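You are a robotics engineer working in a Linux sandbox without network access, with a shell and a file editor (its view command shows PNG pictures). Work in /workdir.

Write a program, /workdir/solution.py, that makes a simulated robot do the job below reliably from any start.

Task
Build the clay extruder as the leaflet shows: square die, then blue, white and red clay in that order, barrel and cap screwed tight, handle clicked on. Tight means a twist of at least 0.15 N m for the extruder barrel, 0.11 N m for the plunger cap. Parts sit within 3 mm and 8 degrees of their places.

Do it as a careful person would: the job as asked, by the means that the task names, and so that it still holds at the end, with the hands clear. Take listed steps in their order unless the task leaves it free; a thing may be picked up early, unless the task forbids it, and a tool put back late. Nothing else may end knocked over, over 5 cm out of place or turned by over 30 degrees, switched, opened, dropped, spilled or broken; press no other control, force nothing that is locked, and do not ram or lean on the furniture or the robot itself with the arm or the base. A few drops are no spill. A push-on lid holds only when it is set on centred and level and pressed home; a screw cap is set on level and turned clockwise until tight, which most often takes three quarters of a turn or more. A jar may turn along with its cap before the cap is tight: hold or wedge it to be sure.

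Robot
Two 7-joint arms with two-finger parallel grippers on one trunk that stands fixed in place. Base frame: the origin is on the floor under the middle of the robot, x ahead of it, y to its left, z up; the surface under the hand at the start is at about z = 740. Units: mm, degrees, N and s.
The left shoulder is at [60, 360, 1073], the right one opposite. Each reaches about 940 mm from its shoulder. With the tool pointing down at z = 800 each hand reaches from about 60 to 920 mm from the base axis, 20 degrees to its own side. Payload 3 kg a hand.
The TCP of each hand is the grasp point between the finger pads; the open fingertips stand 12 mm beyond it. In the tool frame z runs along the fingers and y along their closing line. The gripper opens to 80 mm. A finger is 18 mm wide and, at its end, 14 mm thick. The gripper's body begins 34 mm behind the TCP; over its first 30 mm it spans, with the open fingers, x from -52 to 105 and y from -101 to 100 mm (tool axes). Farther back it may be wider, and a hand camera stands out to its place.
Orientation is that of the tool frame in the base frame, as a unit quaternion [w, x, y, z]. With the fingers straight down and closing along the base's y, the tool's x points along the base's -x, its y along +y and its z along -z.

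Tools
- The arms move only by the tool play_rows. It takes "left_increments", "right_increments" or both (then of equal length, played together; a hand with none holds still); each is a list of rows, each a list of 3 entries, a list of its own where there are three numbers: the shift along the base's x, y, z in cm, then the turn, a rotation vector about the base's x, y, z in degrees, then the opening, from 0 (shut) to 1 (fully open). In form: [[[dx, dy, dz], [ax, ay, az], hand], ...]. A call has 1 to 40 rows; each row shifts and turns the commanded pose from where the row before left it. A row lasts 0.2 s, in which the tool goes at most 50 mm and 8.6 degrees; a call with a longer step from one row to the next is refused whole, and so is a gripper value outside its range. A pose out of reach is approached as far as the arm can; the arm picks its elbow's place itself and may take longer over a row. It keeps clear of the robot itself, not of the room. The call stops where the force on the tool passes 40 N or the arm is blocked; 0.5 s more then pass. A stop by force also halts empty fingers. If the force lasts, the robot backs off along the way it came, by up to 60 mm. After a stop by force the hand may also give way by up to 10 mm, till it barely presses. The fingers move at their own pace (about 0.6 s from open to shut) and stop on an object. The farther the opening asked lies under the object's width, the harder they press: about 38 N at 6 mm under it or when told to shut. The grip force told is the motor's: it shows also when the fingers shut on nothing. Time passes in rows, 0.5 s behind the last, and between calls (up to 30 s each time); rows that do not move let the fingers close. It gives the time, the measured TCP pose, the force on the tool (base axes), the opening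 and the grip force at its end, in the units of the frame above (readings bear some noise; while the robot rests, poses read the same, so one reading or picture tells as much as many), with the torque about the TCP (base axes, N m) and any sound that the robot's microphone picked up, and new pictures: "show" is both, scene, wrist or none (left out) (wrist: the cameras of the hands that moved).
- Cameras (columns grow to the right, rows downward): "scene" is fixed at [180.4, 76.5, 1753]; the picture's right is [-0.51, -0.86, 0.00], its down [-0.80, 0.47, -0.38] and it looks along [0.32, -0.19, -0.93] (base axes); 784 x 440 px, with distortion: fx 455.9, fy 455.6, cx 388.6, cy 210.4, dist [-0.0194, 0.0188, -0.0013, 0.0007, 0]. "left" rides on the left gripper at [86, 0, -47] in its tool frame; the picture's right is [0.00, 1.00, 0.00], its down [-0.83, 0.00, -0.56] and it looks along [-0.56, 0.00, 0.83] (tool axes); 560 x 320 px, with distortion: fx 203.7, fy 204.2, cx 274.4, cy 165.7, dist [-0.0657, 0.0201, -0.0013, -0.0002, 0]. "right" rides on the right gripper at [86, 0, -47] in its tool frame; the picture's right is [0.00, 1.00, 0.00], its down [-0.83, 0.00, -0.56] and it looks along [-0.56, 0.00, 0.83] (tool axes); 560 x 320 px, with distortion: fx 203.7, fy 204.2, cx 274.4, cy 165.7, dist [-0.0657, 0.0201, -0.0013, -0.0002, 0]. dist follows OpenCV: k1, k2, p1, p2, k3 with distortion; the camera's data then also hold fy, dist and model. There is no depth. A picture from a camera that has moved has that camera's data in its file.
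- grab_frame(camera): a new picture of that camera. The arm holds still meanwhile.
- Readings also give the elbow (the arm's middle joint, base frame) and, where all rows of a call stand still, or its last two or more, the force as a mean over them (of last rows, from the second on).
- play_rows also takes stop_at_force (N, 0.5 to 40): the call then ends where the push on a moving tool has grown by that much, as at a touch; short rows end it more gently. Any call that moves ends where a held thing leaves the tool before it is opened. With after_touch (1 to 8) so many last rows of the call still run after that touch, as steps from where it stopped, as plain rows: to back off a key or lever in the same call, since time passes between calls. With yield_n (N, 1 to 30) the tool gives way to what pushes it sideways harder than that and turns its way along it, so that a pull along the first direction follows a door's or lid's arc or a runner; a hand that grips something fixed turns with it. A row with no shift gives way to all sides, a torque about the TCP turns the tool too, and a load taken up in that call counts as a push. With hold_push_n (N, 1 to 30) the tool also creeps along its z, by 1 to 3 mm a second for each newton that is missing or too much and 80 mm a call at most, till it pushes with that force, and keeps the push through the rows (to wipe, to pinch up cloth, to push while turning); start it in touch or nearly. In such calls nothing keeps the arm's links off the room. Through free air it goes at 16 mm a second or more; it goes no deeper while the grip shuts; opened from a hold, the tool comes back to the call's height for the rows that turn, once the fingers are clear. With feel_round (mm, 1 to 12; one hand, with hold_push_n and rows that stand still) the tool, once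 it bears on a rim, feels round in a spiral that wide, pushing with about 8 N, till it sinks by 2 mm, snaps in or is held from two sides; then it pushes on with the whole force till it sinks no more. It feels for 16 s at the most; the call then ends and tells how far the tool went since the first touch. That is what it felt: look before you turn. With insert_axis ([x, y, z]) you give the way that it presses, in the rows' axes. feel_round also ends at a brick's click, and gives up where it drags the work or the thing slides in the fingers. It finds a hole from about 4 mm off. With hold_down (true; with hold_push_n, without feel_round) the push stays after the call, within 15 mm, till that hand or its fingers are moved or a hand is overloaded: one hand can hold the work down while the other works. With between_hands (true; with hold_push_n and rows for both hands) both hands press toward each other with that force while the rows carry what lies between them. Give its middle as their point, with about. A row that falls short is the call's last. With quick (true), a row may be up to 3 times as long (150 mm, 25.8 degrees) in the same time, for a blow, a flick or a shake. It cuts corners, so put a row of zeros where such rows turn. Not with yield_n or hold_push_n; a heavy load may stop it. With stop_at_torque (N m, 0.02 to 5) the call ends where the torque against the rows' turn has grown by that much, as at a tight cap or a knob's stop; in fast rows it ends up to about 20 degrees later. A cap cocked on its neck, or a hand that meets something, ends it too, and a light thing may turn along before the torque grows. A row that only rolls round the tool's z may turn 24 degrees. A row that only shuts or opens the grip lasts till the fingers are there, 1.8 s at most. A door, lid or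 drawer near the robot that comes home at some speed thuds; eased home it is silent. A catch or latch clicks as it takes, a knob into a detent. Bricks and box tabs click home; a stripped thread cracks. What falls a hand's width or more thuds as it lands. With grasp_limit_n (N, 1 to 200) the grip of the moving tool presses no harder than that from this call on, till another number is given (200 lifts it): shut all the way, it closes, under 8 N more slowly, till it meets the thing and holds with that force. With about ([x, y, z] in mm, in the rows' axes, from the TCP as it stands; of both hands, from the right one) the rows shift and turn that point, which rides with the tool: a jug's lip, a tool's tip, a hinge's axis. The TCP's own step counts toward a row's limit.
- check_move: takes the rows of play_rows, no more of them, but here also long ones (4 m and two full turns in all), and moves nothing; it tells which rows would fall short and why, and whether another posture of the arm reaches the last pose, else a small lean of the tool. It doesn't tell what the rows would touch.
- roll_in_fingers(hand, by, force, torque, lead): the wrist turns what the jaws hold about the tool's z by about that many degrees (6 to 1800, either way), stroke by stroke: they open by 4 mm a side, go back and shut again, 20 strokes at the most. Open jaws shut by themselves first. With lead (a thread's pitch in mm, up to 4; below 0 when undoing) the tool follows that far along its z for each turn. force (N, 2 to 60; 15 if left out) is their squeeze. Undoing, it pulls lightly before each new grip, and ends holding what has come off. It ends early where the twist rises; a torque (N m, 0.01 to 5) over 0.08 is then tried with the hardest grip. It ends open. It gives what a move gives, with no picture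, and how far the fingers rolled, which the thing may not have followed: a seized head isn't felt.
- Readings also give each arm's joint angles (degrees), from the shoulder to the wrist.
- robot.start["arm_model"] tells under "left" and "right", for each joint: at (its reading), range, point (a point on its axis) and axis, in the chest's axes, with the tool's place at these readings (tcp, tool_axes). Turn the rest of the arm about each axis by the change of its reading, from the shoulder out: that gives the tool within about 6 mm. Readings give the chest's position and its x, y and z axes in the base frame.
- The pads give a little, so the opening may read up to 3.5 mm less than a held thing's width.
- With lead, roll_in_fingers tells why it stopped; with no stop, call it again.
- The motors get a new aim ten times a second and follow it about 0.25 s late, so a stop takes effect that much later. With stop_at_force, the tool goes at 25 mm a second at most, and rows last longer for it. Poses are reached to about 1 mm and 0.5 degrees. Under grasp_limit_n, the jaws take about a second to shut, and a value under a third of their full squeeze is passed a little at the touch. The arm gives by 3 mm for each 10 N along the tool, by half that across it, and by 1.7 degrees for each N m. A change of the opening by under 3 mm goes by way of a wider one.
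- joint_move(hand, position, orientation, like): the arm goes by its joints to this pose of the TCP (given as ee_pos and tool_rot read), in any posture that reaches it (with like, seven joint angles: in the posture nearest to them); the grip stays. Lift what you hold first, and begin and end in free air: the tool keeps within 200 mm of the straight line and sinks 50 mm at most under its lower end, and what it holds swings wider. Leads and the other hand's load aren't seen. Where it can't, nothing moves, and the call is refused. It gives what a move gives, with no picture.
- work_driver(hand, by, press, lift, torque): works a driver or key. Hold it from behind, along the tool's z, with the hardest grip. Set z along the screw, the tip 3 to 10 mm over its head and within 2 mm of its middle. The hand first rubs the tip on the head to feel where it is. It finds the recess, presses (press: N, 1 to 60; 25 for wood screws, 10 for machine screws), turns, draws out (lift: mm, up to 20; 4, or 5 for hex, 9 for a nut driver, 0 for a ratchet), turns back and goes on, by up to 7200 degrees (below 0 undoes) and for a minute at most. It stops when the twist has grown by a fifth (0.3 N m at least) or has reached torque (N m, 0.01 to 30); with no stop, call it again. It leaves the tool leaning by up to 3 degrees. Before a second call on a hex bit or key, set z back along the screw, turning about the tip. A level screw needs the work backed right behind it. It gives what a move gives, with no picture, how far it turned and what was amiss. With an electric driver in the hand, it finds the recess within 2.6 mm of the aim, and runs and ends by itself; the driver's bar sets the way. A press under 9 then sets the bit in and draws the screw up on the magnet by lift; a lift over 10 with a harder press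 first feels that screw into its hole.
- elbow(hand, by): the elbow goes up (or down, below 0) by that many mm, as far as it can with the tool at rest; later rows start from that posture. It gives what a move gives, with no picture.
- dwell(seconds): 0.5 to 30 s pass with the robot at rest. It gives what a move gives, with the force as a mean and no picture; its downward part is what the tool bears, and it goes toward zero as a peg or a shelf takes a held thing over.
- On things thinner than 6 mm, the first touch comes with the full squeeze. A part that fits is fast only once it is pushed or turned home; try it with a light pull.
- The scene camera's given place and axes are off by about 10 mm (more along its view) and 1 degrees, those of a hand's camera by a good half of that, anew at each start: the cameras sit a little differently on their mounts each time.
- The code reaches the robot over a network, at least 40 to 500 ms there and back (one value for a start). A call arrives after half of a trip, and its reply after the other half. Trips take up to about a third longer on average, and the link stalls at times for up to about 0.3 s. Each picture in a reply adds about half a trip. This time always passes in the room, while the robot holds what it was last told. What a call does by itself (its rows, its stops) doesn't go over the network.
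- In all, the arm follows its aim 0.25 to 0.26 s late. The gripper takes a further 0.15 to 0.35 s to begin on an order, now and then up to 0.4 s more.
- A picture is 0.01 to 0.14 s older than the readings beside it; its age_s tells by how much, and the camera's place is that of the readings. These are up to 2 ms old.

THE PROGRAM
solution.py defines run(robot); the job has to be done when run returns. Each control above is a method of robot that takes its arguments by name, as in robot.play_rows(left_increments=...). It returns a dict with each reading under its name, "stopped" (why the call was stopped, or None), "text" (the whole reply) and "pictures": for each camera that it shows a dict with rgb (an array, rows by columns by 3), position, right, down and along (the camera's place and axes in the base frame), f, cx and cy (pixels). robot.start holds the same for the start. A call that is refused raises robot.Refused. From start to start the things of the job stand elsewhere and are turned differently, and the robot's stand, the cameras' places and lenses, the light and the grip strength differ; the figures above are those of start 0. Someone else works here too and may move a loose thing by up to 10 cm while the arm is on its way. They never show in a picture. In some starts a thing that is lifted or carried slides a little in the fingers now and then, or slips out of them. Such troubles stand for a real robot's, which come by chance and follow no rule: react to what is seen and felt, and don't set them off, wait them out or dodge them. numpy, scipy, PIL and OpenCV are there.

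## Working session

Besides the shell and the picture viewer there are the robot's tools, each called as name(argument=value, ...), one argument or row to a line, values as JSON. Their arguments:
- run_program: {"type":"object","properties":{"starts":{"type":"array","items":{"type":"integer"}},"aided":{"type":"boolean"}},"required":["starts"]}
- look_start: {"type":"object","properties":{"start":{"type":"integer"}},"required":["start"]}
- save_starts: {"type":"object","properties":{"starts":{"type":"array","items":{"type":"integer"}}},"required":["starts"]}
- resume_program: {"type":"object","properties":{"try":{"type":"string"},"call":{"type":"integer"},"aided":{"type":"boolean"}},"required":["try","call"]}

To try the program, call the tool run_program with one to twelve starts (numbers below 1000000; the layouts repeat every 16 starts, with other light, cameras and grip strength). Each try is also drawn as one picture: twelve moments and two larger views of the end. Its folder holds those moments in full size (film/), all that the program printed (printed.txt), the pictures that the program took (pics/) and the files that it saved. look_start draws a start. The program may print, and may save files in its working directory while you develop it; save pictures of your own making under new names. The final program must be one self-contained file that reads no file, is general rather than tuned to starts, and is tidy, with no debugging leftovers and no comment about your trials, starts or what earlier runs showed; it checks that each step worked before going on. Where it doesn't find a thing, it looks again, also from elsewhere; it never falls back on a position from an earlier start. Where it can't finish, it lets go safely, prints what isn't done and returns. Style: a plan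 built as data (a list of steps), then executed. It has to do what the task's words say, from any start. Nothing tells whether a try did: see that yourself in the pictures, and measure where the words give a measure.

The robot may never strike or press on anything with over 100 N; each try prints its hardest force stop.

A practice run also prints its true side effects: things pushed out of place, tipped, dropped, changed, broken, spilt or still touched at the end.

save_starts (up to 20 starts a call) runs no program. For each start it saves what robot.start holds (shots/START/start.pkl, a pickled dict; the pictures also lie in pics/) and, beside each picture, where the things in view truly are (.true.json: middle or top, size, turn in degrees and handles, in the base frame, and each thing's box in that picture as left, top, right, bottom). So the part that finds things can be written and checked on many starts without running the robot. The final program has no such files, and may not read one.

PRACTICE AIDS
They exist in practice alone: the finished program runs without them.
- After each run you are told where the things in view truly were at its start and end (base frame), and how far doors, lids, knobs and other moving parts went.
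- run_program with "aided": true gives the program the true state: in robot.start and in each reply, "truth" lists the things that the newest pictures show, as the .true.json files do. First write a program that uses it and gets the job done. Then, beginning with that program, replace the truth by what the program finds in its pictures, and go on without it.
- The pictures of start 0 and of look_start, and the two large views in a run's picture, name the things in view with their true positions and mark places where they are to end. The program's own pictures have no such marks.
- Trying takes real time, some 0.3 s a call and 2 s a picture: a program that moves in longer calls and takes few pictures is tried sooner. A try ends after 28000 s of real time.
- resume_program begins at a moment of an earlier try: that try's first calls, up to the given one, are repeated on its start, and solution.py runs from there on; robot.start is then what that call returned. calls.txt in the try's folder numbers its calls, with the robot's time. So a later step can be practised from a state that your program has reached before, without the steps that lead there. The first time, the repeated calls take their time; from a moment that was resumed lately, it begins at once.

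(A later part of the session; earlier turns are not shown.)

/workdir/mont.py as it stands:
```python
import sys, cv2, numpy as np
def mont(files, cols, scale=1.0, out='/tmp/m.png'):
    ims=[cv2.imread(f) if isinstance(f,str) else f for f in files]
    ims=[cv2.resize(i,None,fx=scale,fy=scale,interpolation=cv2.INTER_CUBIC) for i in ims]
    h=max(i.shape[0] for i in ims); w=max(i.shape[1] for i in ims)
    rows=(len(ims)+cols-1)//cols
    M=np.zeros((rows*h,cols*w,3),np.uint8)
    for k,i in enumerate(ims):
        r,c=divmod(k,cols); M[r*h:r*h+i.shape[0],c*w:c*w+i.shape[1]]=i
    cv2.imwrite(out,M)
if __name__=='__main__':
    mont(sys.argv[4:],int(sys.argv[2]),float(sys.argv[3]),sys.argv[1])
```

View /tmp/b.png

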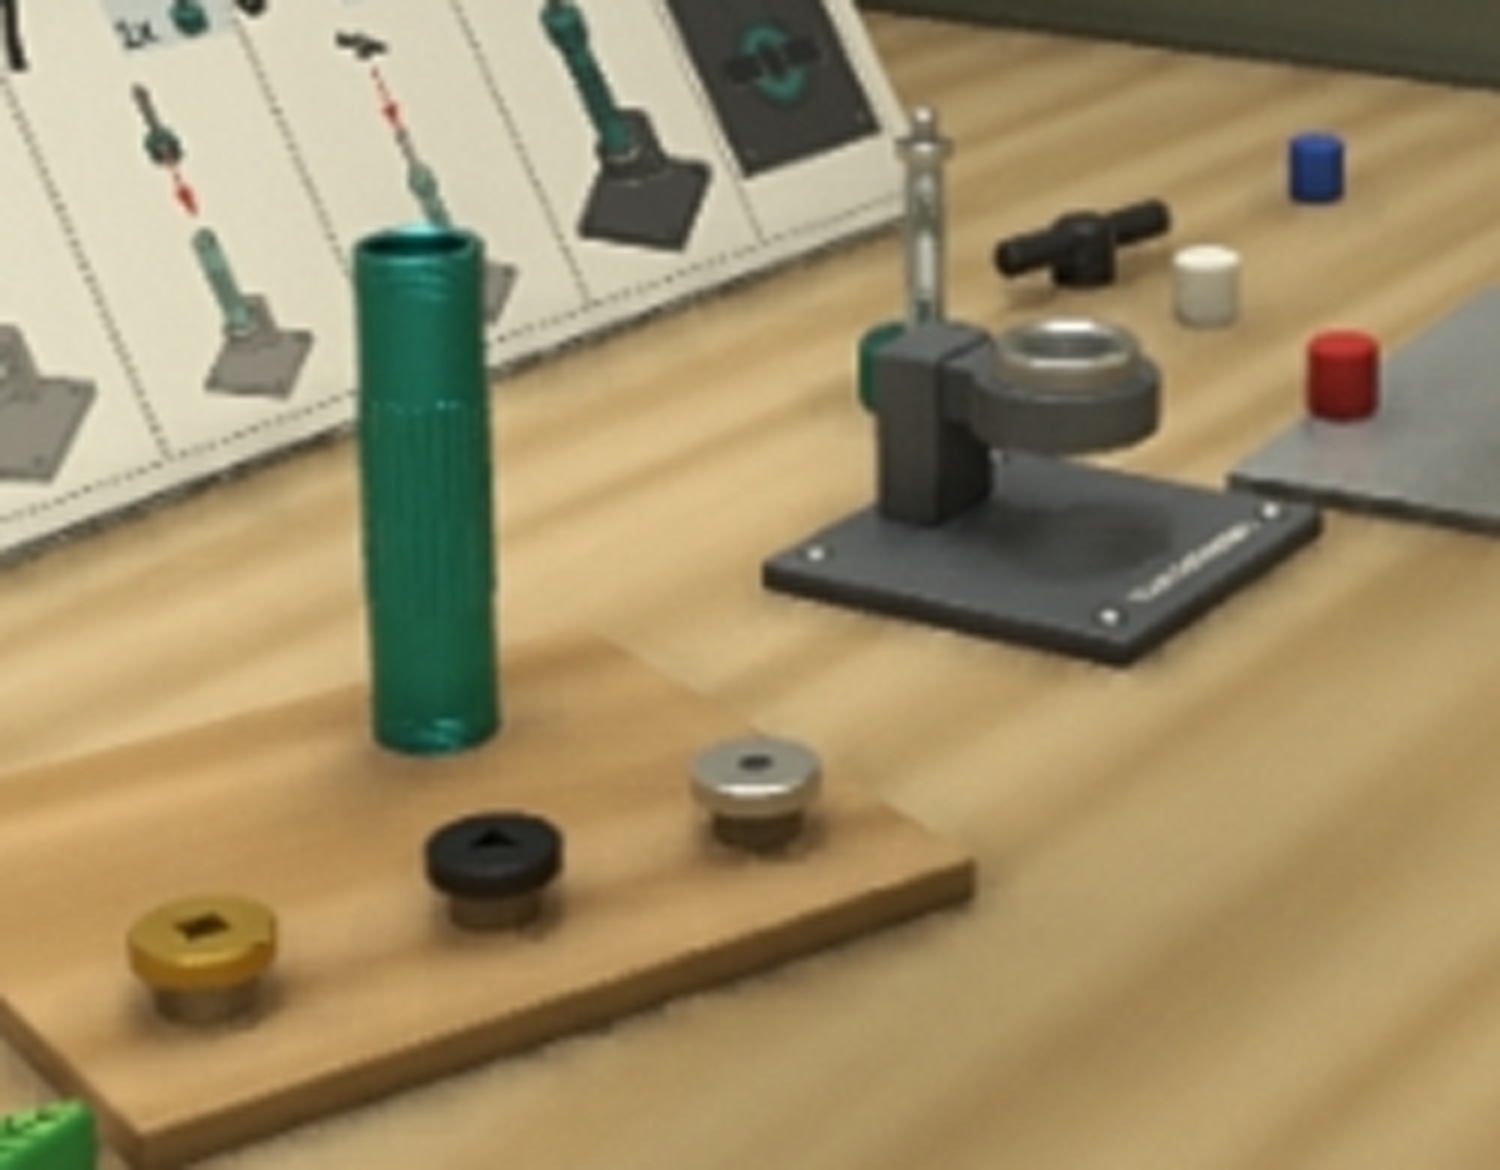

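```bash
cd /workdir; mkdir -p dev; cat > dev/base.py <<'E'
import numpy as np, cv2, pickle, time
from scipy.spatial.transform import Rotation as Rot
def Rq(q): return Rot.from_quat([q[1],q[2],q[3],q[0]]).as_matrix()
def Rz(a): return Rot.from_euler('z',a,degrees=True).as_matrix()
def Ry(a): return Rot.from_euler('y',a,degrees=True).as_matrix()
DOWN=np.diag([-1.,1,-1])
def ori(yaw=0,tilt=0): return Rz(yaw)@Ry(-tilt)@DOWN
class B:
    def __init__(s,robot):
        s.r=robot; s.last=robot.start; s.g={h:min(1,s.last[h+'_grip_width']/79.8) for h in('left','right')}; s.log=[]
    def p(s,h): return np.array(s.last[h+'_ee_pos'],float)
    def R(s,h): return Rq(s.last[h+'_tool_rot'])
    def call(s,name,verbose=False,**k):
        r=getattr(s.r,name)(**k)
        if 'left_ee_pos' in r and 'right_ee_pos' in r: s.last=r
        else: s.last={**s.last,**r}
        if verbose: print(name,{a:b for a,b in k.items() if 'increm' not in a},'\n',r['text'])
        return r
    def move(s,h,p=None,R=None,g=None,step=40,n=None,verbose=False,extra=0,**k):
        p=s.p(h) if p is None else np.array(p,float); R=s.R(h) if R is None else R
        if g is not None: s.g[h]=g
        d=p-s.p(h); w=Rot.from_matrix(R@s.R(h).T).as_rotvec(degrees=True)
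        n=n or int(max(1,np.ceil(np.linalg.norm(d)/step),np.ceil(np.linalg.norm(w)/8)))
        rows=[[list(d/n/10),list(w/n),s.g[h]]]*n+[[[0,0,0],[0,0,0],s.g[h]]]*extra
        r=s.call('play_rows',verbose,**{h+'_increments':rows},**k)
        print('move',h,np.round(p,1),'got',s.p(h),'err',np.round(s.p(h)-p,1),np.round(Rot.from_matrix(s.R(h)@R.T).as_rotvec(degrees=True),2),'F',r[h+'_force'],'w',r[h+'_grip_width'],'t',r['t'],r['stopped'])
        return r
    def shot(s,c,tag=''):
        r=s.r.grab_frame(camera=c)
        s.log.append(dict(tag=tag,cam=c,pic=r['pictures'][c],read={k:v for k,v in s.last.items() if k not in('pictures',)},truth=r.get('truth')))
        pickle.dump(s.log,open('log.pkl','wb'))
        return r
    def view(s,h,target,dist,yaw,tilt,tag=''):
        R=ori(yaw,tilt); al=R@np.array([-.5616,0,.8274])
        p=np.array(target)-al*dist-R@np.array([86,0,-47.])
        s.move(h,p,R); return s.shot(h,tag)
E
cat > dev/e1.py <<'E'
def run(robot):
    b=B(robot)
    print(robot.start['truth'])
    st=np.array([552,-95,790.])
    b.move('left',[520,330,1080],ori())
    r=b.move('right',[552,-95,950],ori(),verbose=True)
    r=b.shot('right','stand'); print(r['text'],r.keys())
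    for yaw in (0,45,90,-45):
        b.move('right',[552,-95,880],ori(yaw)); b.shot('right','stand')
    b.move('right',[552,-95,830],ori(0)); b.shot('right','stand')
    b.move('right',[625,-95,850],ori(0)); b.shot('right','standtop')
    b.move('right',[552,-95,900],ori(0))
    b.move('right',[612,-238,900],ori(0)); b.shot('right','cap')
    b.move('right',[600,-238,830],ori(0)); b.shot('right','cap')
    b.move('right',[600,-238,900],ori(0))
    b.move('right',[416,-228,900],ori(0))
    b.move('right',[416,-228,790],ori(0)); b.shot('right','handle')
    b.move('right',[416,-228,950],ori(0))
    for y in (-180,-100,-20):
      for z in (900,980):
        b.move('right',[730,y,z],ori(0,25)); b.shot('right','leaflet')
    b.move('right',[600,-300,1000],ori(0))
    b.move('left',[586,119,900],ori()); b.shot('left','barrel')
    b.move('left',[660,119,900],ori()); b.shot('left','barreltop')
    b.move('left',[506,205,900],ori()); b.shot('left','dies')
    b.move('left',[506,205,800],ori()); b.shot('left','dies')
    r=b.call('check_move',True,left_increments=[[[30,-40,0],[0,0,0],1]]); print(r.keys())
E
cat dev/base.py dev/e1.py > solution.py
```

```text
(no output)
```

run_program(
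  starts=[0],
  aided=true,
)

```text
start 0: the program ran to its end; ended at 52 s after 47 calls; force stops 0; side effects: none; picture: runs/002_start0/film.png
truly, at the start (base frame, mm): square die middle [506.0, 205.0, 761.0], turned -90.0 degrees; clay slug middle [552.0, 22.0, 750.0], turned -46.0 degrees; clay slug middle [671.0, -256.0, 750.0], turned -151.0 degrees; clay slug middle [395.0, -43.0, 750.0], turned -132.0 degrees; extruder barrel middle [586.0, 119.0, 802.0], turned -90.0 degrees; plunger cap middle [612.0, -238.0, 781.0], turned -78.0 degrees; tee handle middle [416.0, -228.0, 750.0], turned -84.0 degrees; small tile middle [525.0, -300.0, 743.0], turned -90.0 degrees; die board middle [546.0, 149.0, 755.0], turned -90.0 degrees; triangle die middle [506.0, 148.0, 761.0], turned -90.0 degrees; round die middle [506.0, 91.0, 761.0], turned -90.0 degrees; leaf rod middle [525.0, 288.0, 763.0], turned -103.0 degrees; leaf rod middle [600.0, 347.0, 763.0], turned -91.0 degrees; leaf rod middle [525.0, 347.0, 763.0], turned -80.0 degrees; filler rod middle [605.0, 406.0, 763.0], turned -90.0 degrees; filler rod middle [525.0, 406.0, 763.0], turned -97.0 degrees
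truly, at the end (base frame, mm): square die middle [506.0, 205.0, 761.0], turned -90.0 degrees; clay slug middle [552.0, 22.0, 750.0], turned -46.0 degrees; clay slug middle [671.0, -256.0, 750.0], turned -151.0 degrees; clay slug middle [395.0, -43.0, 750.0], turned -132.0 degrees; extruder barrel middle [586.0, 119.0, 802.0], turned -90.0 degrees; plunger cap middle [612.0, -238.0, 781.0], turned -78.0 degrees; tee handle middle [416.0, -228.0, 750.0], turned -84.0 degrees; triangle die middle [506.0, 148.0, 761.0], turned -90.0 degrees; die board middle [546.0, 149.0, 755.0], turned -90.0 degrees; leaf rod middle [525.0, 288.0, 763.0], turned -103.0 degrees; round die middle [506.0, 91.0, 761.0], turned -90.0 degrees; leaf rod middle [525.0, 347.0, 763.0], turned -80.0 degrees; leaf rod middle [600.0, 347.0, 763.0], turned -91.0 degrees; filler rod middle [525.0, 406.0, 763.0], turned -97.0 degrees; clay work tile middle [565.0, 405.0, 743.0], turned -90.0 degrees; filler rod middle [605.0, 406.0, 763.0], turned -90.0 degrees
900.] got [ 612.5 -238.1  900.5] err [ 0.5 -0.1  0.5] [0.11 0.23 0.46] F [-0.9, 0.4, 0.6] w 79.9 t 21.4 None
move right [ 600. -238.  830.] got [ 599.  -237.5  831.2] err [-1.   0.5  1.2] [ 0.    0.11 -0.34] F [0.1, -0.2, -0.5] w 79.9 t 23.2 None
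move right [ 600. -238.  900.] got [ 599.7 -238.2  899.8] err [-0.3 -0.2 -0.2] [ 0.   -0.11  0.23] F [0.2, 0.6, -0.5] w 79.9 t 24.7 None
move right [ 416. -228.  900.] got [ 416.8 -227.5  897.4] err [ 0.8  0.5 -2.6] [-0.11  0.11 -0.46] F [-0.2, -0.7, -0.2] w 79.9 t 26.5 None
move right [ 416. -228.  790.] got [ 416.1 -230.   789.5] err [ 0.1 -2.  -0.5] [-0.11  0.11  0.23] F [-0.6, 0.8, -0.7] w 79.9 t 27.9 None
move right [ 416. -228.  950.] got [ 417.3 -226.3  951.1] err [1.3 1.7 1.1] [ 0.   -0.34  0.23] F [-0.1, 0.1, -0.5] w 79.9 t 29.9 None
move right [ 730. -180.  900.] got [ 730.5 -182.3  900.3] err [ 0.5 -2.3  0.3] [ 0.41  0.4  -0.26] F [-0.1, 0.6, 0.2] w 79.9 t 32.5 None
move right [ 730. -180.  980.] got [ 729.6 -179.6  978. ] err [-0.4  0.4 -2. ] [-0.27 -0.07  0.17] F [0.7, -0.8, -0.7] w 79.9 t 33.9 None
move right [ 730. -100.  900.] got [729.5 -99.9 900.9] err [-0.5  0.1  0.9] [ 0.14 -0.18 -0.09] F [-0.2, 0.2, 0.9] w 79.9 t 35.7 None
move right [ 730. -100.  980.] got [729.8 -99.2 979.7] err [-0.2  0.8 -0.3] [ 0.14 -0.07 -0.09] F [-0.7, 0.3, -0.5] w 79.9 t 37.3 None
move right [730. -20. 900.] got [732.4 -20.9 902.2] err [ 2.4 -0.9  2.2] [-0.31  0.04 -0.19] F [0.4, -0.4, 0.1] w 79.9 t 39.0 None
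move right [730. -20. 980.] got [729.3 -21.  978.7] err [-0.7 -1.  -1.3] [ 0.04 -0.18  0.36] F [0.0, -0.3, -1.0] w 79.9 t 40.4 None
move right [ 600. -300. 1000.] got [ 597.3 -298.9 1002.5] err [-2.7  1.1  2.5] [ 0.11  0.11 -0.11] F [0.2, -0.2, -0.1] w 79.9 t 43.2 None
move left [586. 119. 900.] got [586.8 119.2 900.6] err [0.8 0.2 0.6] [0.11 0.11 0.11] F [0.5, -0.3, 0.5] w 79.8 t 45.5 None
move left [660. 119. 900.] got [660.4 118.2 900.3] err [ 0.4 -0.8  0.3] [0.   0.23 0.  ] F [-0.8, -0.3, 0.4] w 79.8 t 47.0 None
move left [506. 205. 900.] got [506.4 203.7 899.3] err [ 0.4 -1.3 -0.7] [-0.23 -0.46  0.11] F [-0.3, -0.4, -0.2] w 79.8 t 49.2 None
move left [506. 205. 800.] got [507.  205.2 800.2] err [1.  0.2 0.2] [ 0.    0.11 -0.46] F [0.8, -0.5, -0.5] w 79.8 t 50.9 None
check_move {} 
 left hand would fall short: row 1 (row 1: the arm is stretched; short by 131.0 mm and 0.0 degrees; no clear posture reaches the last pose from here)
dict_keys(['stopped', 'text', 'left hand would fall short', 'truth', 'pictures'])
```

```bash
cd /workdir; ls runs/002_start0; head -c 3500 runs/002_start0/printed.txt | tail -c 2000; sed -n '/^grab\|^t:/,+12p' runs/002_start0/printed.txt | head -0; python3 - <<'E'
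import pickle,cv2
from mont import mont
L=pickle.load(open('runs/002_start0/log.pkl','rb'))
for i,l in enumerate(L): print(i,l['tag'],l['read'][l['cam']+'_ee_pos'],l['read'][l['cam']+'_tool_rot'],l['pic']['position'],l['pic']['along'],l['pic']['age_s'])
ims=[l['pic']['rgb'][:,:,::-1] for l in L]
mont([ims[i][:,120:440] for i in (1,3,5,6,8,9)],3,2,'/tmp/a.png')
E
```

```text
calls.txt
film
film.png
log.pkl
pics
printed.txt
solution.py
90.0, 'tilt': 0, 'foot_top_z': [758.0, 764.0]}, {'name': 'leaf rod', 'centre': [525.0, 288.0, 763.0], 'size': [27.0, 18.0, 34.0], 'yaw': -103.0, 'tilt': 0, 'foot_top_z': [746.0, 780.0]}, {'name': 'leaf rod', 'centre': [600.0, 347.0, 763.0], 'size': [27.0, 18.0, 34.0], 'yaw': -91.0, 'tilt': 0, 'foot_top_z': [746.0, 780.0]}, {'name': 'leaf rod', 'centre': [525.0, 347.0, 763.0], 'size': [27.0, 18.0, 34.0], 'yaw': -80.0, 'tilt': 0, 'foot_top_z': [746.0, 780.0]}, {'name': 'filler rod', 'centre': [605.0, 406.0, 763.0], 'size': [14.0, 45.0, 34.0], 'yaw': -90.0, 'tilt': 0, 'foot_top_z': [746.0, 780.0]}, {'name': 'filler rod', 'centre': [525.0, 406.0, 763.0], 'size': [14.0, 45.0, 34.0], 'yaw': -97.0, 'tilt': 0, 'foot_top_z': [746.0, 780.0]}]
move left [ 520.  330. 1080.] got [ 518.6  330.5 1079.8] err [-1.4  0.5 -0.2] [-0.23 -0.11  0.  ] F [-0.5, 0.2, -1.3] w 79.8 t 1.9 None
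play_rows {} 
 t: 3.8
left_ee_pos: [518.5, 330.3, 1079.6]
left_tool_rot: [0.0, 0.0, 1.0, 0.0]
left_force: [-0.3, -0.6, -0.7]
left_ft_torque: [0.06, -0.04, 0.01]
left_grip_width: 79.8
left_gripper_force: 0.0
left_joint angles: [4.6, -15.4, -0.8, 134.3, -0.3, 61.1, 3.9]
left_elbow: [56.2, 359.8, 1398.3]
right_ee_pos: [549.8, -96.3, 951.3]
right_tool_rot: [-0.001, 0.0, 1.0, -0.001]
right_force: [0.2, -0.3, -0.1]
right_ft_torque: [0.03, -0.04, -0.01]
right_grip_width: 79.9
right_gripper_force: 0.1
right_joint angles: [14.2, 10.6, 14.3, 124.2, -3.7, 45.7, 30.9]
right_elbow: [185.6, -308.6, 1369.0]
right joints allow a turn about the tool's z of: [90.0, -270.0]
chest position: [-0.3, -0.0, 1073.1]
chest axes: [[1.0, 0.0001, 0.0002], [-0.0001, 1.0, 0.0001], [-0.0002, -0.0001, 1.0]]
move right [552. -95. 950.] got [549.8 -96.3 951.3] err [-2.2 -1.3  1.3] [-0.11  0.11  0.  ] F [0.2, -0.3, -0.1] w 79.9 t 3.8 None
taken dict_keys(['stopped', 'text', 'taken', 'truth', 'pictures'])
move right [552. -95. 880.] got [553.1 -93.7 879.9] err [ 1.1  1.3 -0.1] [0.   0.   0.11] F [-0.7, 0.4, 0.6] w 79.9 t 5.2 None
move right0 stand [549.8, -96.3, 951.3] [-0.001, 0.0, 1.0, -0.001] [463.8 -96.  998.1] [ 5.608e-01 -3.000e-04 -8.280e-01] 0.056
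1 stand [553.1, -93.7, 879.9] [0.0, -0.001, 1.0, 0.0] [467.  -93.4 926.8] [ 5.612e-01 -3.000e-04 -8.276e-01] 0.038
2 stand [552.1, -94.9, 878.1] [-0.001, -0.385, 0.923, -0.001] [ 491.1 -155.1  925.3] [ 0.3967  0.3964 -0.8279] 0.04
3 stand [553.4, -95.1, 880.9] [-0.001, -0.705, 0.71, 0.002] [ 552.6 -180.7  927.7] [ 6.000e-04  5.632e-01 -8.263e-01] 0.046
4 stand [550.2, -94.8, 879.0] [0.003, 0.383, 0.924, 0.0] [488.7 -34.6 925.6] [ 0.4011 -0.3992 -0.8245] 0.036
5 stand [551.4, -94.7, 829.3] [0.0, 0.0, 1.0, -0.002] [465.1 -94.2 876.3] [ 0.5613 -0.0033 -0.8276] 0.035
6 standtop [625.4, -94.6, 849.9] [-0.002, 0.001, 1.0, -0.002] [538.7 -94.2 896.9] [ 0.5607 -0.0034 -0.828 ] 0.041
7 cap [612.5, -238.1, 900.5] [-0.002, -0.004, 1.0, 0.001] [ 526.4 -239.   947.6] [ 0.5592  0.0025 -0.829 ] 0.045
8 cap [599.0, -237.5, 831.2] [-0.001, 0.003, 1.0, 0.0] [ 512.7 -237.   878.2] [ 0.5603 -0.0026 -0.8283] 0.041
9 handle [416.1, -230.0, 789.5] [-0.001, -0.002, 1.0, -0.001] [ 330.4 -230.4  836.2] [ 5.607e-01  2.000e-04 -8.280e-01] 0.031
10 leaflet [730.5, -182.3, 900.3] [0.213, 0.003, 0.977, 0.003] [ 632.5 -180.9  906.6] [ 0.8565 -0.0017 -0.5162] 0.042
11 leaflet [729.6, -179.6, 978.0] [0.217, -0.002, 0.976, -0.002] [ 631.2 -179.4  984.8] [ 8.601e-01  7.000e-04 -5.102e-01] 0.024
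12 leaflet [729.5, -99.9, 900.9] [0.218, 0.001, 0.976, 0.001] [631.4 -99.8 906.8] [ 8.608e-01 -5.000e-04 -5.089e-01] 0.053
13 leaflet [729.8, -99.2, 979.7] [0.217, 0.001, 0.976, 0.001] [631.8 -98.7 986. ] [ 8.606e-01 -4.000e-04 -5.093e-01] 0.032
14 leaflet [732.4, -20.9, 902.2] [0.216, 0.001, 0.976, -0.003] [633.4 -20.1 907.8] [ 0.8585 -0.0044 -0.5129] 0.025
15 leaflet [729.3, -21.0, 978.7] [0.218, -0.003, 0.976, 0.001] [631.  -21.7 985.1] [ 0.8613  0.0068 -0.508 ] 0.037
16 barrel [586.8, 119.2, 900.6] [-0.001, -0.001, 1.0, 0.001] [500.5 119.5 947.1] [ 5.610e-01  4.000e-04 -8.278e-01] 0.042
17 barreltop [660.4, 118.2, 900.3] [-0.002, 0.0, 1.0, 0.0] [574.4 118.3 947.1] [ 5.617e-01  1.000e-04 -8.274e-01] 0.048
18 dies [506.4, 203.7, 899.3] [0.004, -0.001, 1.0, -0.002] [419.5 203.9 945.8] [ 0.5653 -0.0015 -0.8249] 0.05
19 dies [507.0, 205.2, 800.2] [-0.001, 0.004, 1.0, 0.0] [420.6 205.6 846.2] [ 0.5605 -0.0049 -0.8282] 0.042
```

View /tmp/a.png

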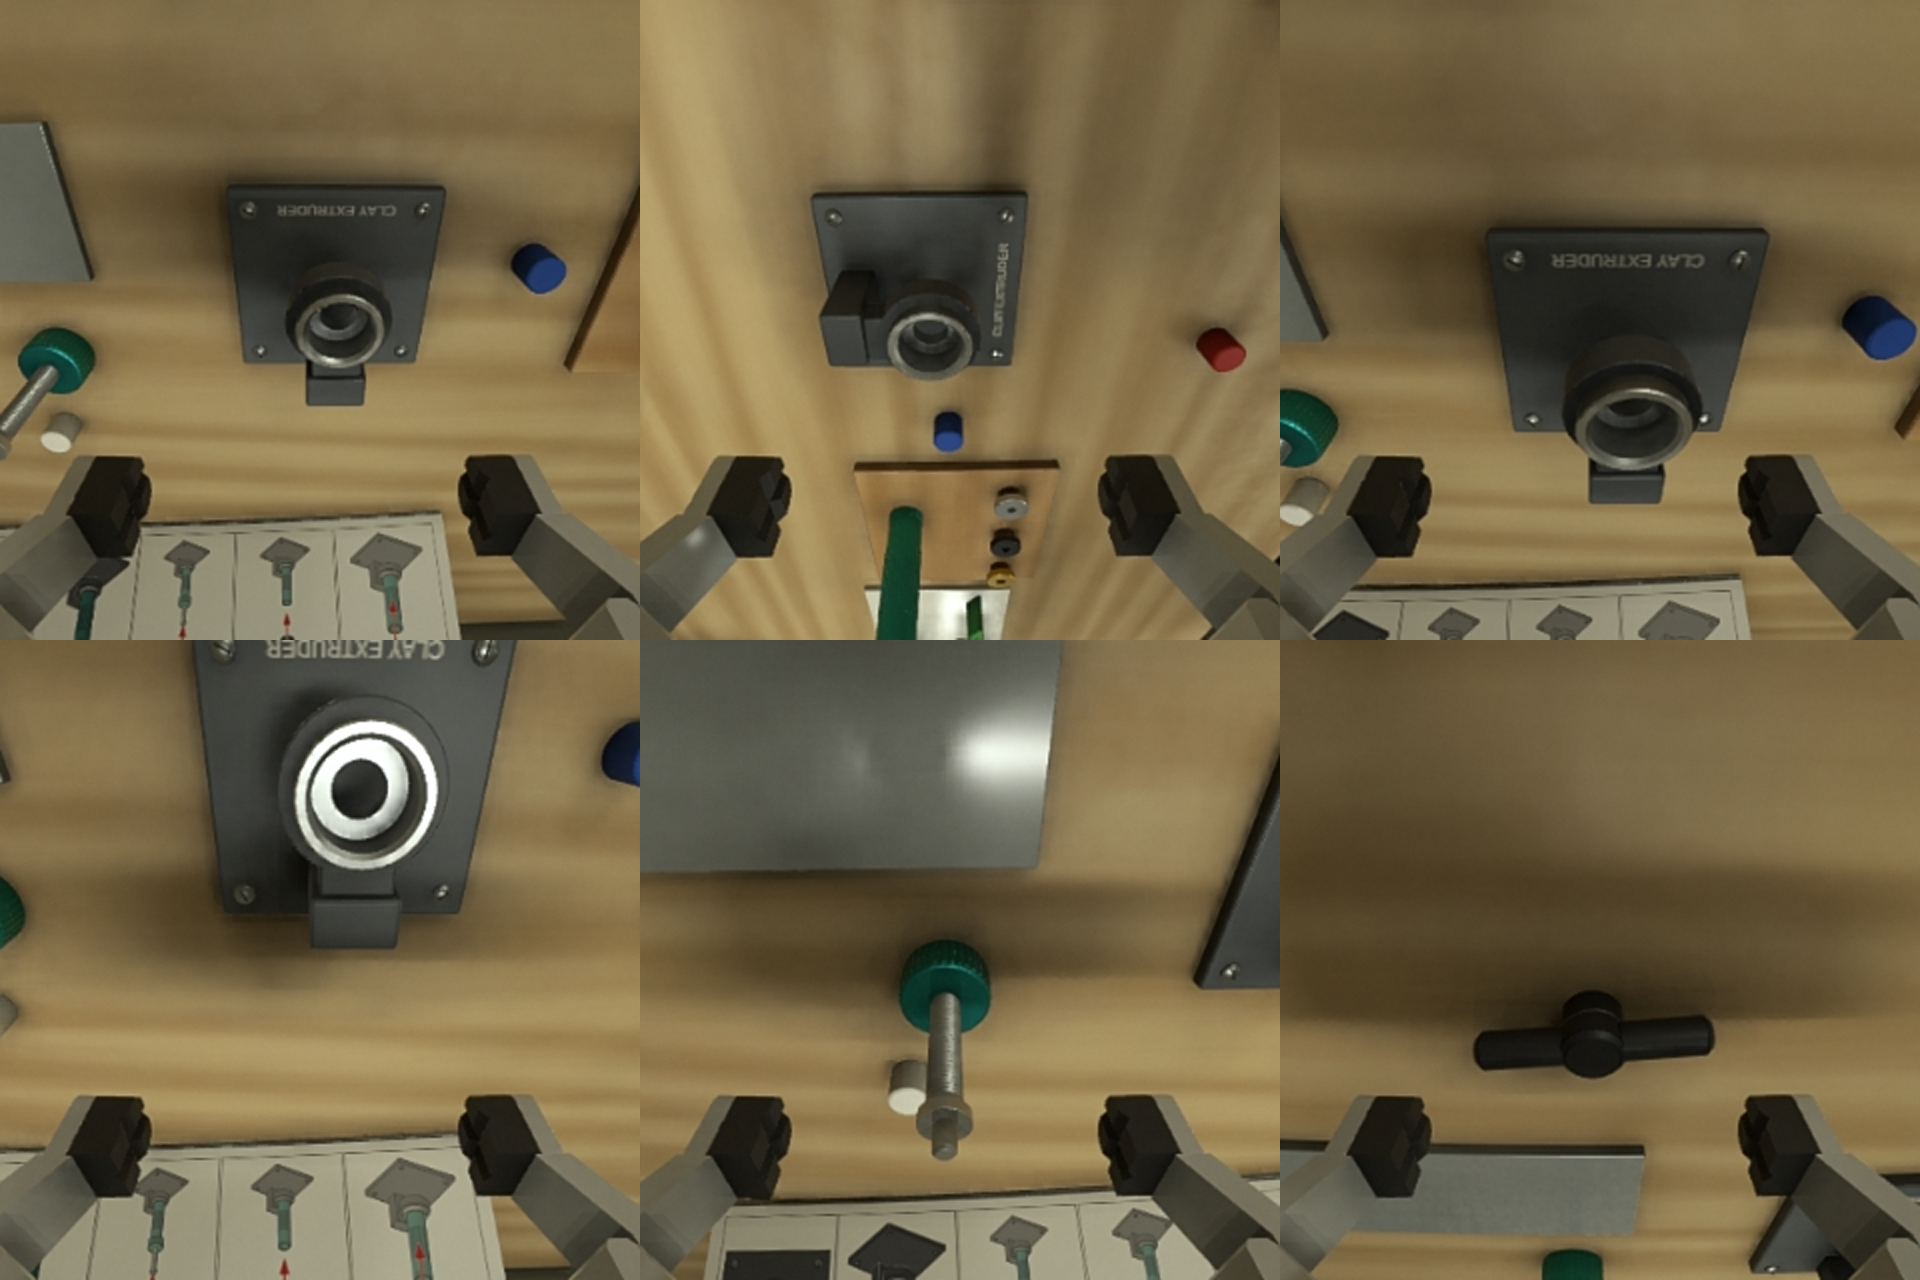

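```bash
cd /workdir; python3 - <<'E'
import pickle,cv2
from mont import mont
L=pickle.load(open('runs/002_start0/log.pkl','rb'))
ims=[l['pic']['rgb'][::-1,::-1,::-1] for l in L]
mont([ims[i] for i in (10,13)],1,2.2,'/tmp/a.png')
ims=[l['pic']['rgb'][:,:,::-1] for l in L]
mont([ims[16][150:300,200:350],ims[17][20:170,200:350],ims[19][130:280,200:350],ims[8][140:290,200:350]],4,3,'/tmp/b.png')
E
```

```text
(no output)
```

View /tmp/a.png

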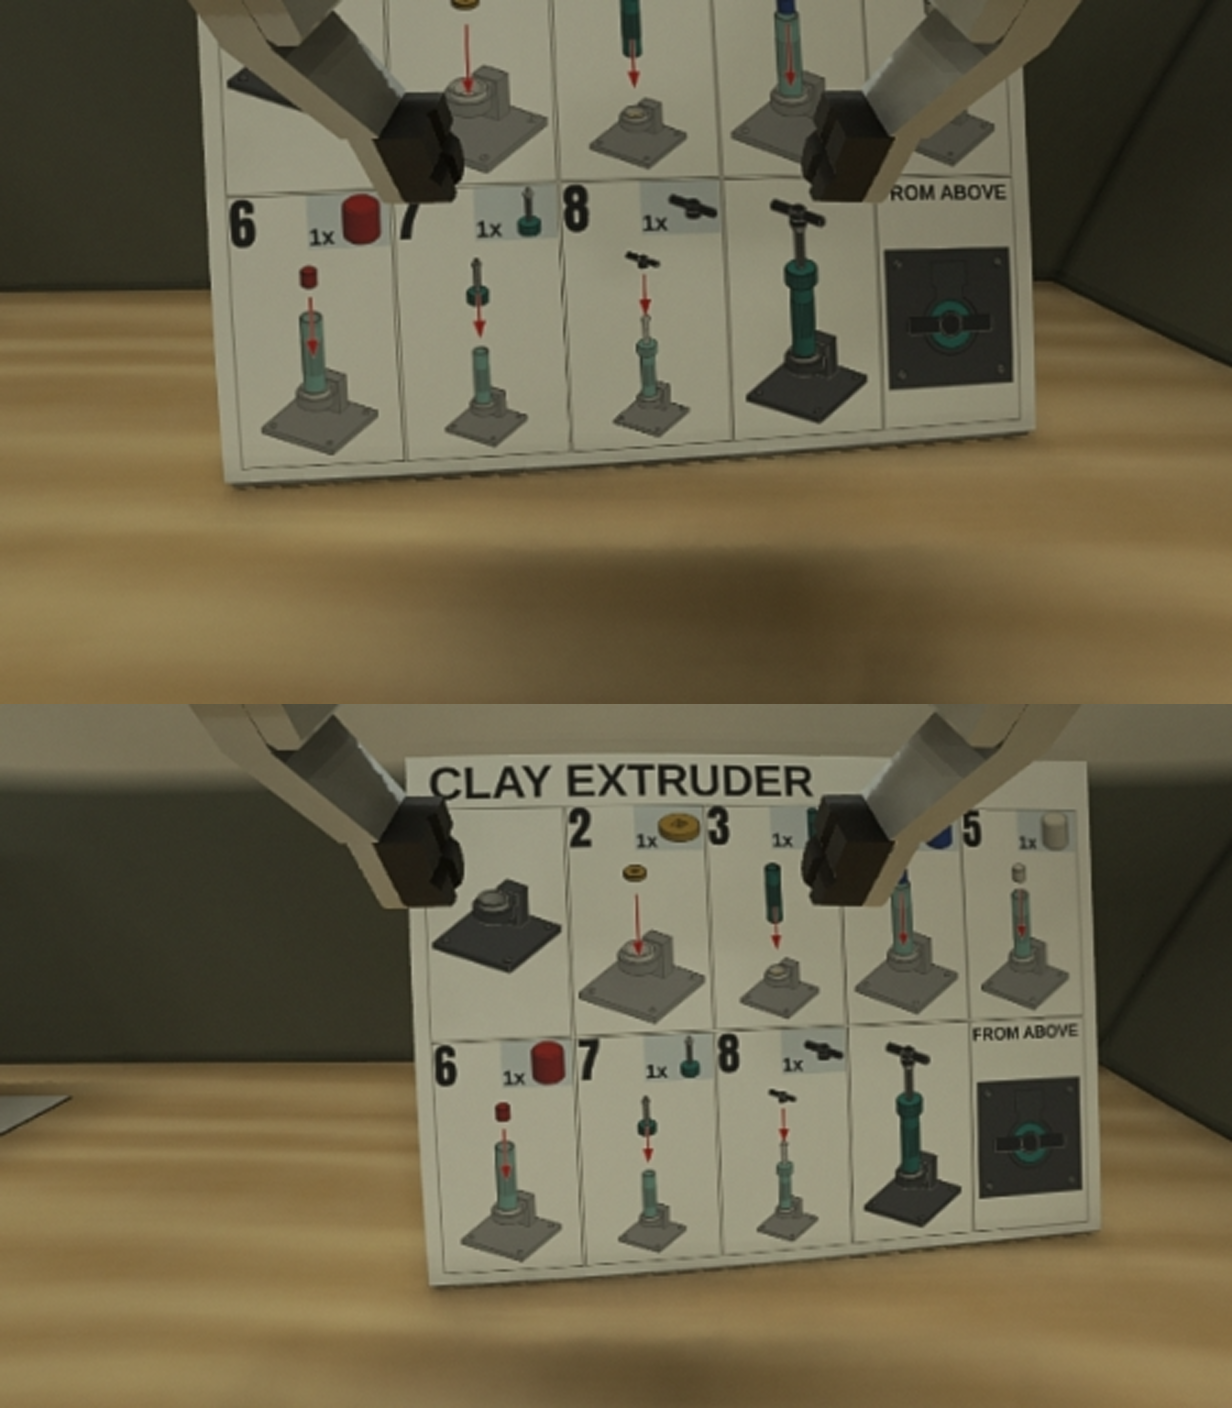

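View /tmp/b.png

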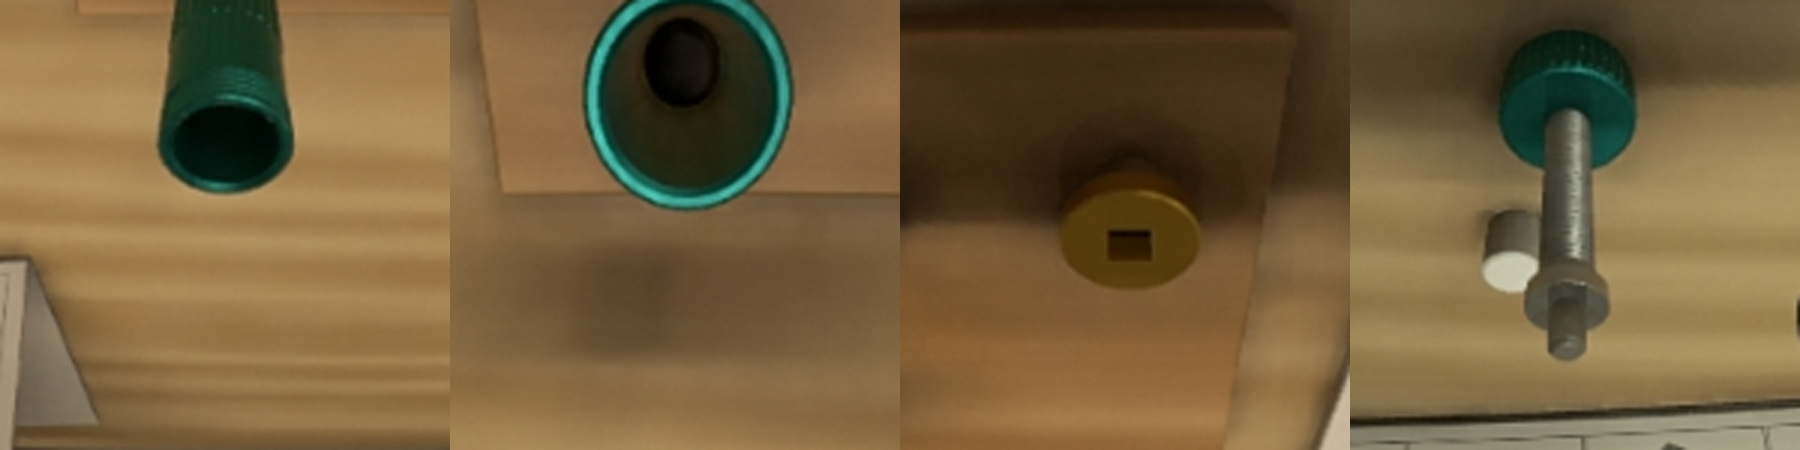

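```bash
cd /workdir
cat > dev/m1.py <<'E'
import pickle,cv2,numpy as np,json
from scipy.optimize import least_squares
from scipy.spatial.transform import Rotation as Rot
L=pickle.load(open('runs/002_start0/log.pkl','rb'))
def proj(pic,P,c):
    R=np.array([pic['right'],pic['down'],pic['along']])
    X=(np.atleast_2d(P)-pic['position'])@R.T
    X=(X-c[:3])@Rot.from_rotvec(c[3:6],degrees=True).as_matrix()
    x,y=X[:,0]/X[:,2],X[:,1]/X[:,2];k1,k2,p1,p2,k3=pic['dist'];r=x*x+y*y;s=1+k1*r+k2*r*r
    return np.c_[pic['f']*(x*s+2*p1*x*y+p2*(r+2*x*x))+pic['cx'],pic['fy']*(y*s+p1*(r+2*y*y)+2*p2*x*y)+pic['cy']]
def q(k,u,v): # montage px -> px
    r,c=divmod(k,3); return [(u-640*c+.5)/2-.5+120,(v-640*r+.5)/2-.5]
obs={'s1':[(1,q(0,248,210)),(3,q(1,1006,216)),(5,q(2,1513,260)),(6,q(3,222,647))],
's2':[(1,q(0,423,210)),(3,q(1,997,354)),(5,q(2,1740,260)),(6,q(3,486,650))],
's3':[(1,q(0,260,351)),(3,q(1,833,217)),(5,q(2,1532,419)),(6,q(3,243,894)),],
's4':[(1,q(0,401,351)),(5,q(2,1704,419)),(6,q(3,441,892))],
'cup':[(1,q(0,339,330)),(3,q(1,929,344)),(5,q(2,1629,428)),(6,q(3,366,795))],
'hole':[(1,q(0,337,318)),(3,q(1,932,333)),(6,q(3,360,788))],
'post1':[(1,q(0,306,405)),(3,q(1,820,319)),(5,q(2,1590,502)),(6,q(3,310,947))],
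'c1':[(1,q(0,227,188)),(3,q(1,1027,195)),(5,q(2,1488,235))],
'c3':[(1,q(0,245,362)),(3,q(1,812,197)),(5,q(2,1514,431)),(6,q(3,223,913))],
'c4':[(1,q(0,415,362)),(3,q(1,830,365)),(5,q(2,1720,431)),(6,q(3,461,913))]}
N=list(obs)
def f(x):
    r=[(proj(L[i]['pic'],x[6+3*k:9+3*k],x[:6])[0]-u) for k,n in enumerate(N) for i,u in obs[n]]
    return np.r_[np.concatenate(r),x[:3]/10,x[3:6]/1]
s=least_squares(f,np.r_[np.zeros(6),np.tile([552,-95,760.],len(N))])
print(s.x[:6].round(2),np.std(s.fun))
for k,n in enumerate(N): print(n,s.x[6+3*k:9+3*k].round(1))
for i in range(16):
    for c in ['scene','left','right']:
        for t in json.load(open(f'shots/{i}/pics/000_{c}.true.json'))['things']:
            if t['tilt']: print(i,c,t)
E
python3 dev/m1.py
```

```text
[ 0.37  0.25 -0.22 -0.09  0.53 -0.15] 0.6166473504759582
s1 [ 524.7 -119.6  744.8]
s2 [524.4 -39.7 744.1]
s3 [ 604.4 -119.2  744.3]
s4 [603.5 -39.6 744.8]
cup [558.8 -80.  790.7]
hole [558.4 -80.  782.1]
post1 [603.4 -92.5 788. ]
c1 [ 515.7 -128.2  743.1]
c3 [ 612.7 -128.3  744.1]
c4 [618.8 -26.6 736.9]
1 scene {'name': 'clay slug', 'centre': [553.0, -64.0, 753.0], 'size': [19.0, 19.0, 20.0], 'yaw': -156.0, 'tilt': 23, 'foot_top_z': [738.0, 767.0], 'box': [449, 222, 461, 235]}
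1 left {'name': 'clay slug', 'centre': [553.0, -64.0, 753.0], 'size': [19.0, 19.0, 20.0], 'yaw': -156.0, 'tilt': 23, 'foot_top_z': [738.0, 767.0], 'box': [153, 113, 167, 124]}
1 right {'name': 'clay slug', 'centre': [553.0, -64.0, 753.0], 'size': [19.0, 19.0, 20.0], 'yaw': -156.0, 'tilt': 23, 'foot_top_z': [738.0, 767.0], 'box': [358, 75, 374, 90]}
3 scene {'name': 'clay slug', 'centre': [691.0, -20.0, 750.0], 'size': [19.0, 19.0, 20.0], 'yaw': 89.0, 'tilt': 90, 'foot_top_z': [738.0, 761.0], 'box': [484, 199, 498, 215]}
3 left {'name': 'clay slug', 'centre': [691.0, -20.0, 750.0], 'size': [19.0, 19.0, 20.0], 'yaw': 89.0, 'tilt': 90, 'foot_top_z': [738.0, 761.0], 'box': [142, 153, 154, 165]}
3 right {'name': 'clay slug', 'centre': [691.0, -20.0, 750.0], 'size': [19.0, 19.0, 20.0], 'yaw': 89.0, 'tilt': 90, 'foot_top_z': [738.0, 761.0], 'box': [395, 111, 409, 125]}
9 scene {'name': 'clay slug', 'centre': [478.0, -344.0, 750.0], 'size': [19.0, 19.0, 20.0], 'yaw': 91.0, 'tilt': 90, 'foot_top_z': [736.0, 763.0], 'box': [578, 327, 592, 343]}
9 left {'name': 'clay slug', 'centre': [478.0, -344.0, 750.0], 'size': [19.0, 19.0, 20.0], 'yaw': 91.0, 'tilt': 90, 'foot_top_z': [736.0, 763.0]}
9 right {'name': 'clay slug', 'centre': [478.0, -344.0, 750.0], 'size': [19.0, 19.0, 20.0], 'yaw': 91.0, 'tilt': 90, 'foot_top_z': [736.0, 763.0], 'box': [257, 33, 270, 48]}
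```

```bash
cd /workdir
cat > dev/e2.py <<'E'
def run(robot):
    b=B(robot)
    h='right'
    def st(tag): print(tag,b.p(h),b.last[h+'_tool_rot'],b.last[h+'_force'],b.last[h+'_ft_torque'],b.last['t'])
    def rows(d,n=1,w=(0,0,0),z=0):
        b.call('play_rows',right_increments=[[list(np.array(d)/10/n),list(np.array(w)/n),1]]*n+[[[0,0,0],[0,0,0],1]]*z); st(f'rows {d} {w} z{z}')
    b.move('left',[520,330,1080],ori())
    b.move(h,[552,-95,900],ori())
    for i in range(2): b.call('dwell',seconds=1); st('dwell')
    rows([0,0,0]); rows([0,0,0])
    for i in range(4): rows([.3,0,0])
    for i in range(3): rows([-1,0,0])
    for i in range(3): rows([0,1,0])
    for i in range(3): rows([0,0,-5])
    for i in range(3): rows([0,0,0],w=(0,0,8))
    rows([0,0,-20],10); rows([0,0,20],10);rows([0,0,-20],10,z=3); rows([0,0,20],10,z=3)
    rows([80,0,0],2); rows([0,0,0]); rows([-80,0,0],2); rows([0,0,0]); rows([80,0,0],8); rows([-80,0,0],8)
    for i in range(3): b.move(h,[560,-80,880],ori())
    # stand from several sides
    for yaw,tilt,d in ((0,0,110),(0,-25,110),(90,-20,110),(90,10,120),(180,0,110),(180,-25,100),(-60,0,110),(-60,-25,110)):
        R=ori(yaw,tilt); al=R@np.array([-.5616,0,.8274]); p=np.array([560,-80,785])-al*d-R@np.array([86,0,-47.])
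        if p[2]<845: p[2]=845
        if yaw==-60 and tilt==0: b.move(h,[560,-80,900],ori(60))
        b.move(h,p,R); b.shot(h,'stand')
    b.move(h,[500,-200,1000],ori(0))
    # other hand's profile
    b.move('left',[520,130,950],ori(0))
    b.move(h,[520,-40,985],ori(90,45)); b.shot(h,'hand')
    b.move('left',[520,130,950],ori(-90)); b.shot(h,'hand')
    b.move('left',[520,130,950],ori(0),g=0,extra=4); b.shot(h,'hand');b.shot('left','shut')
    b.move('left',[520,130,950],ori(-90)); b.shot(h,'hand')
    b.shot('scene')
E
cat dev/base.py dev/e2.py > solution.py
```

```text
(no output)
```

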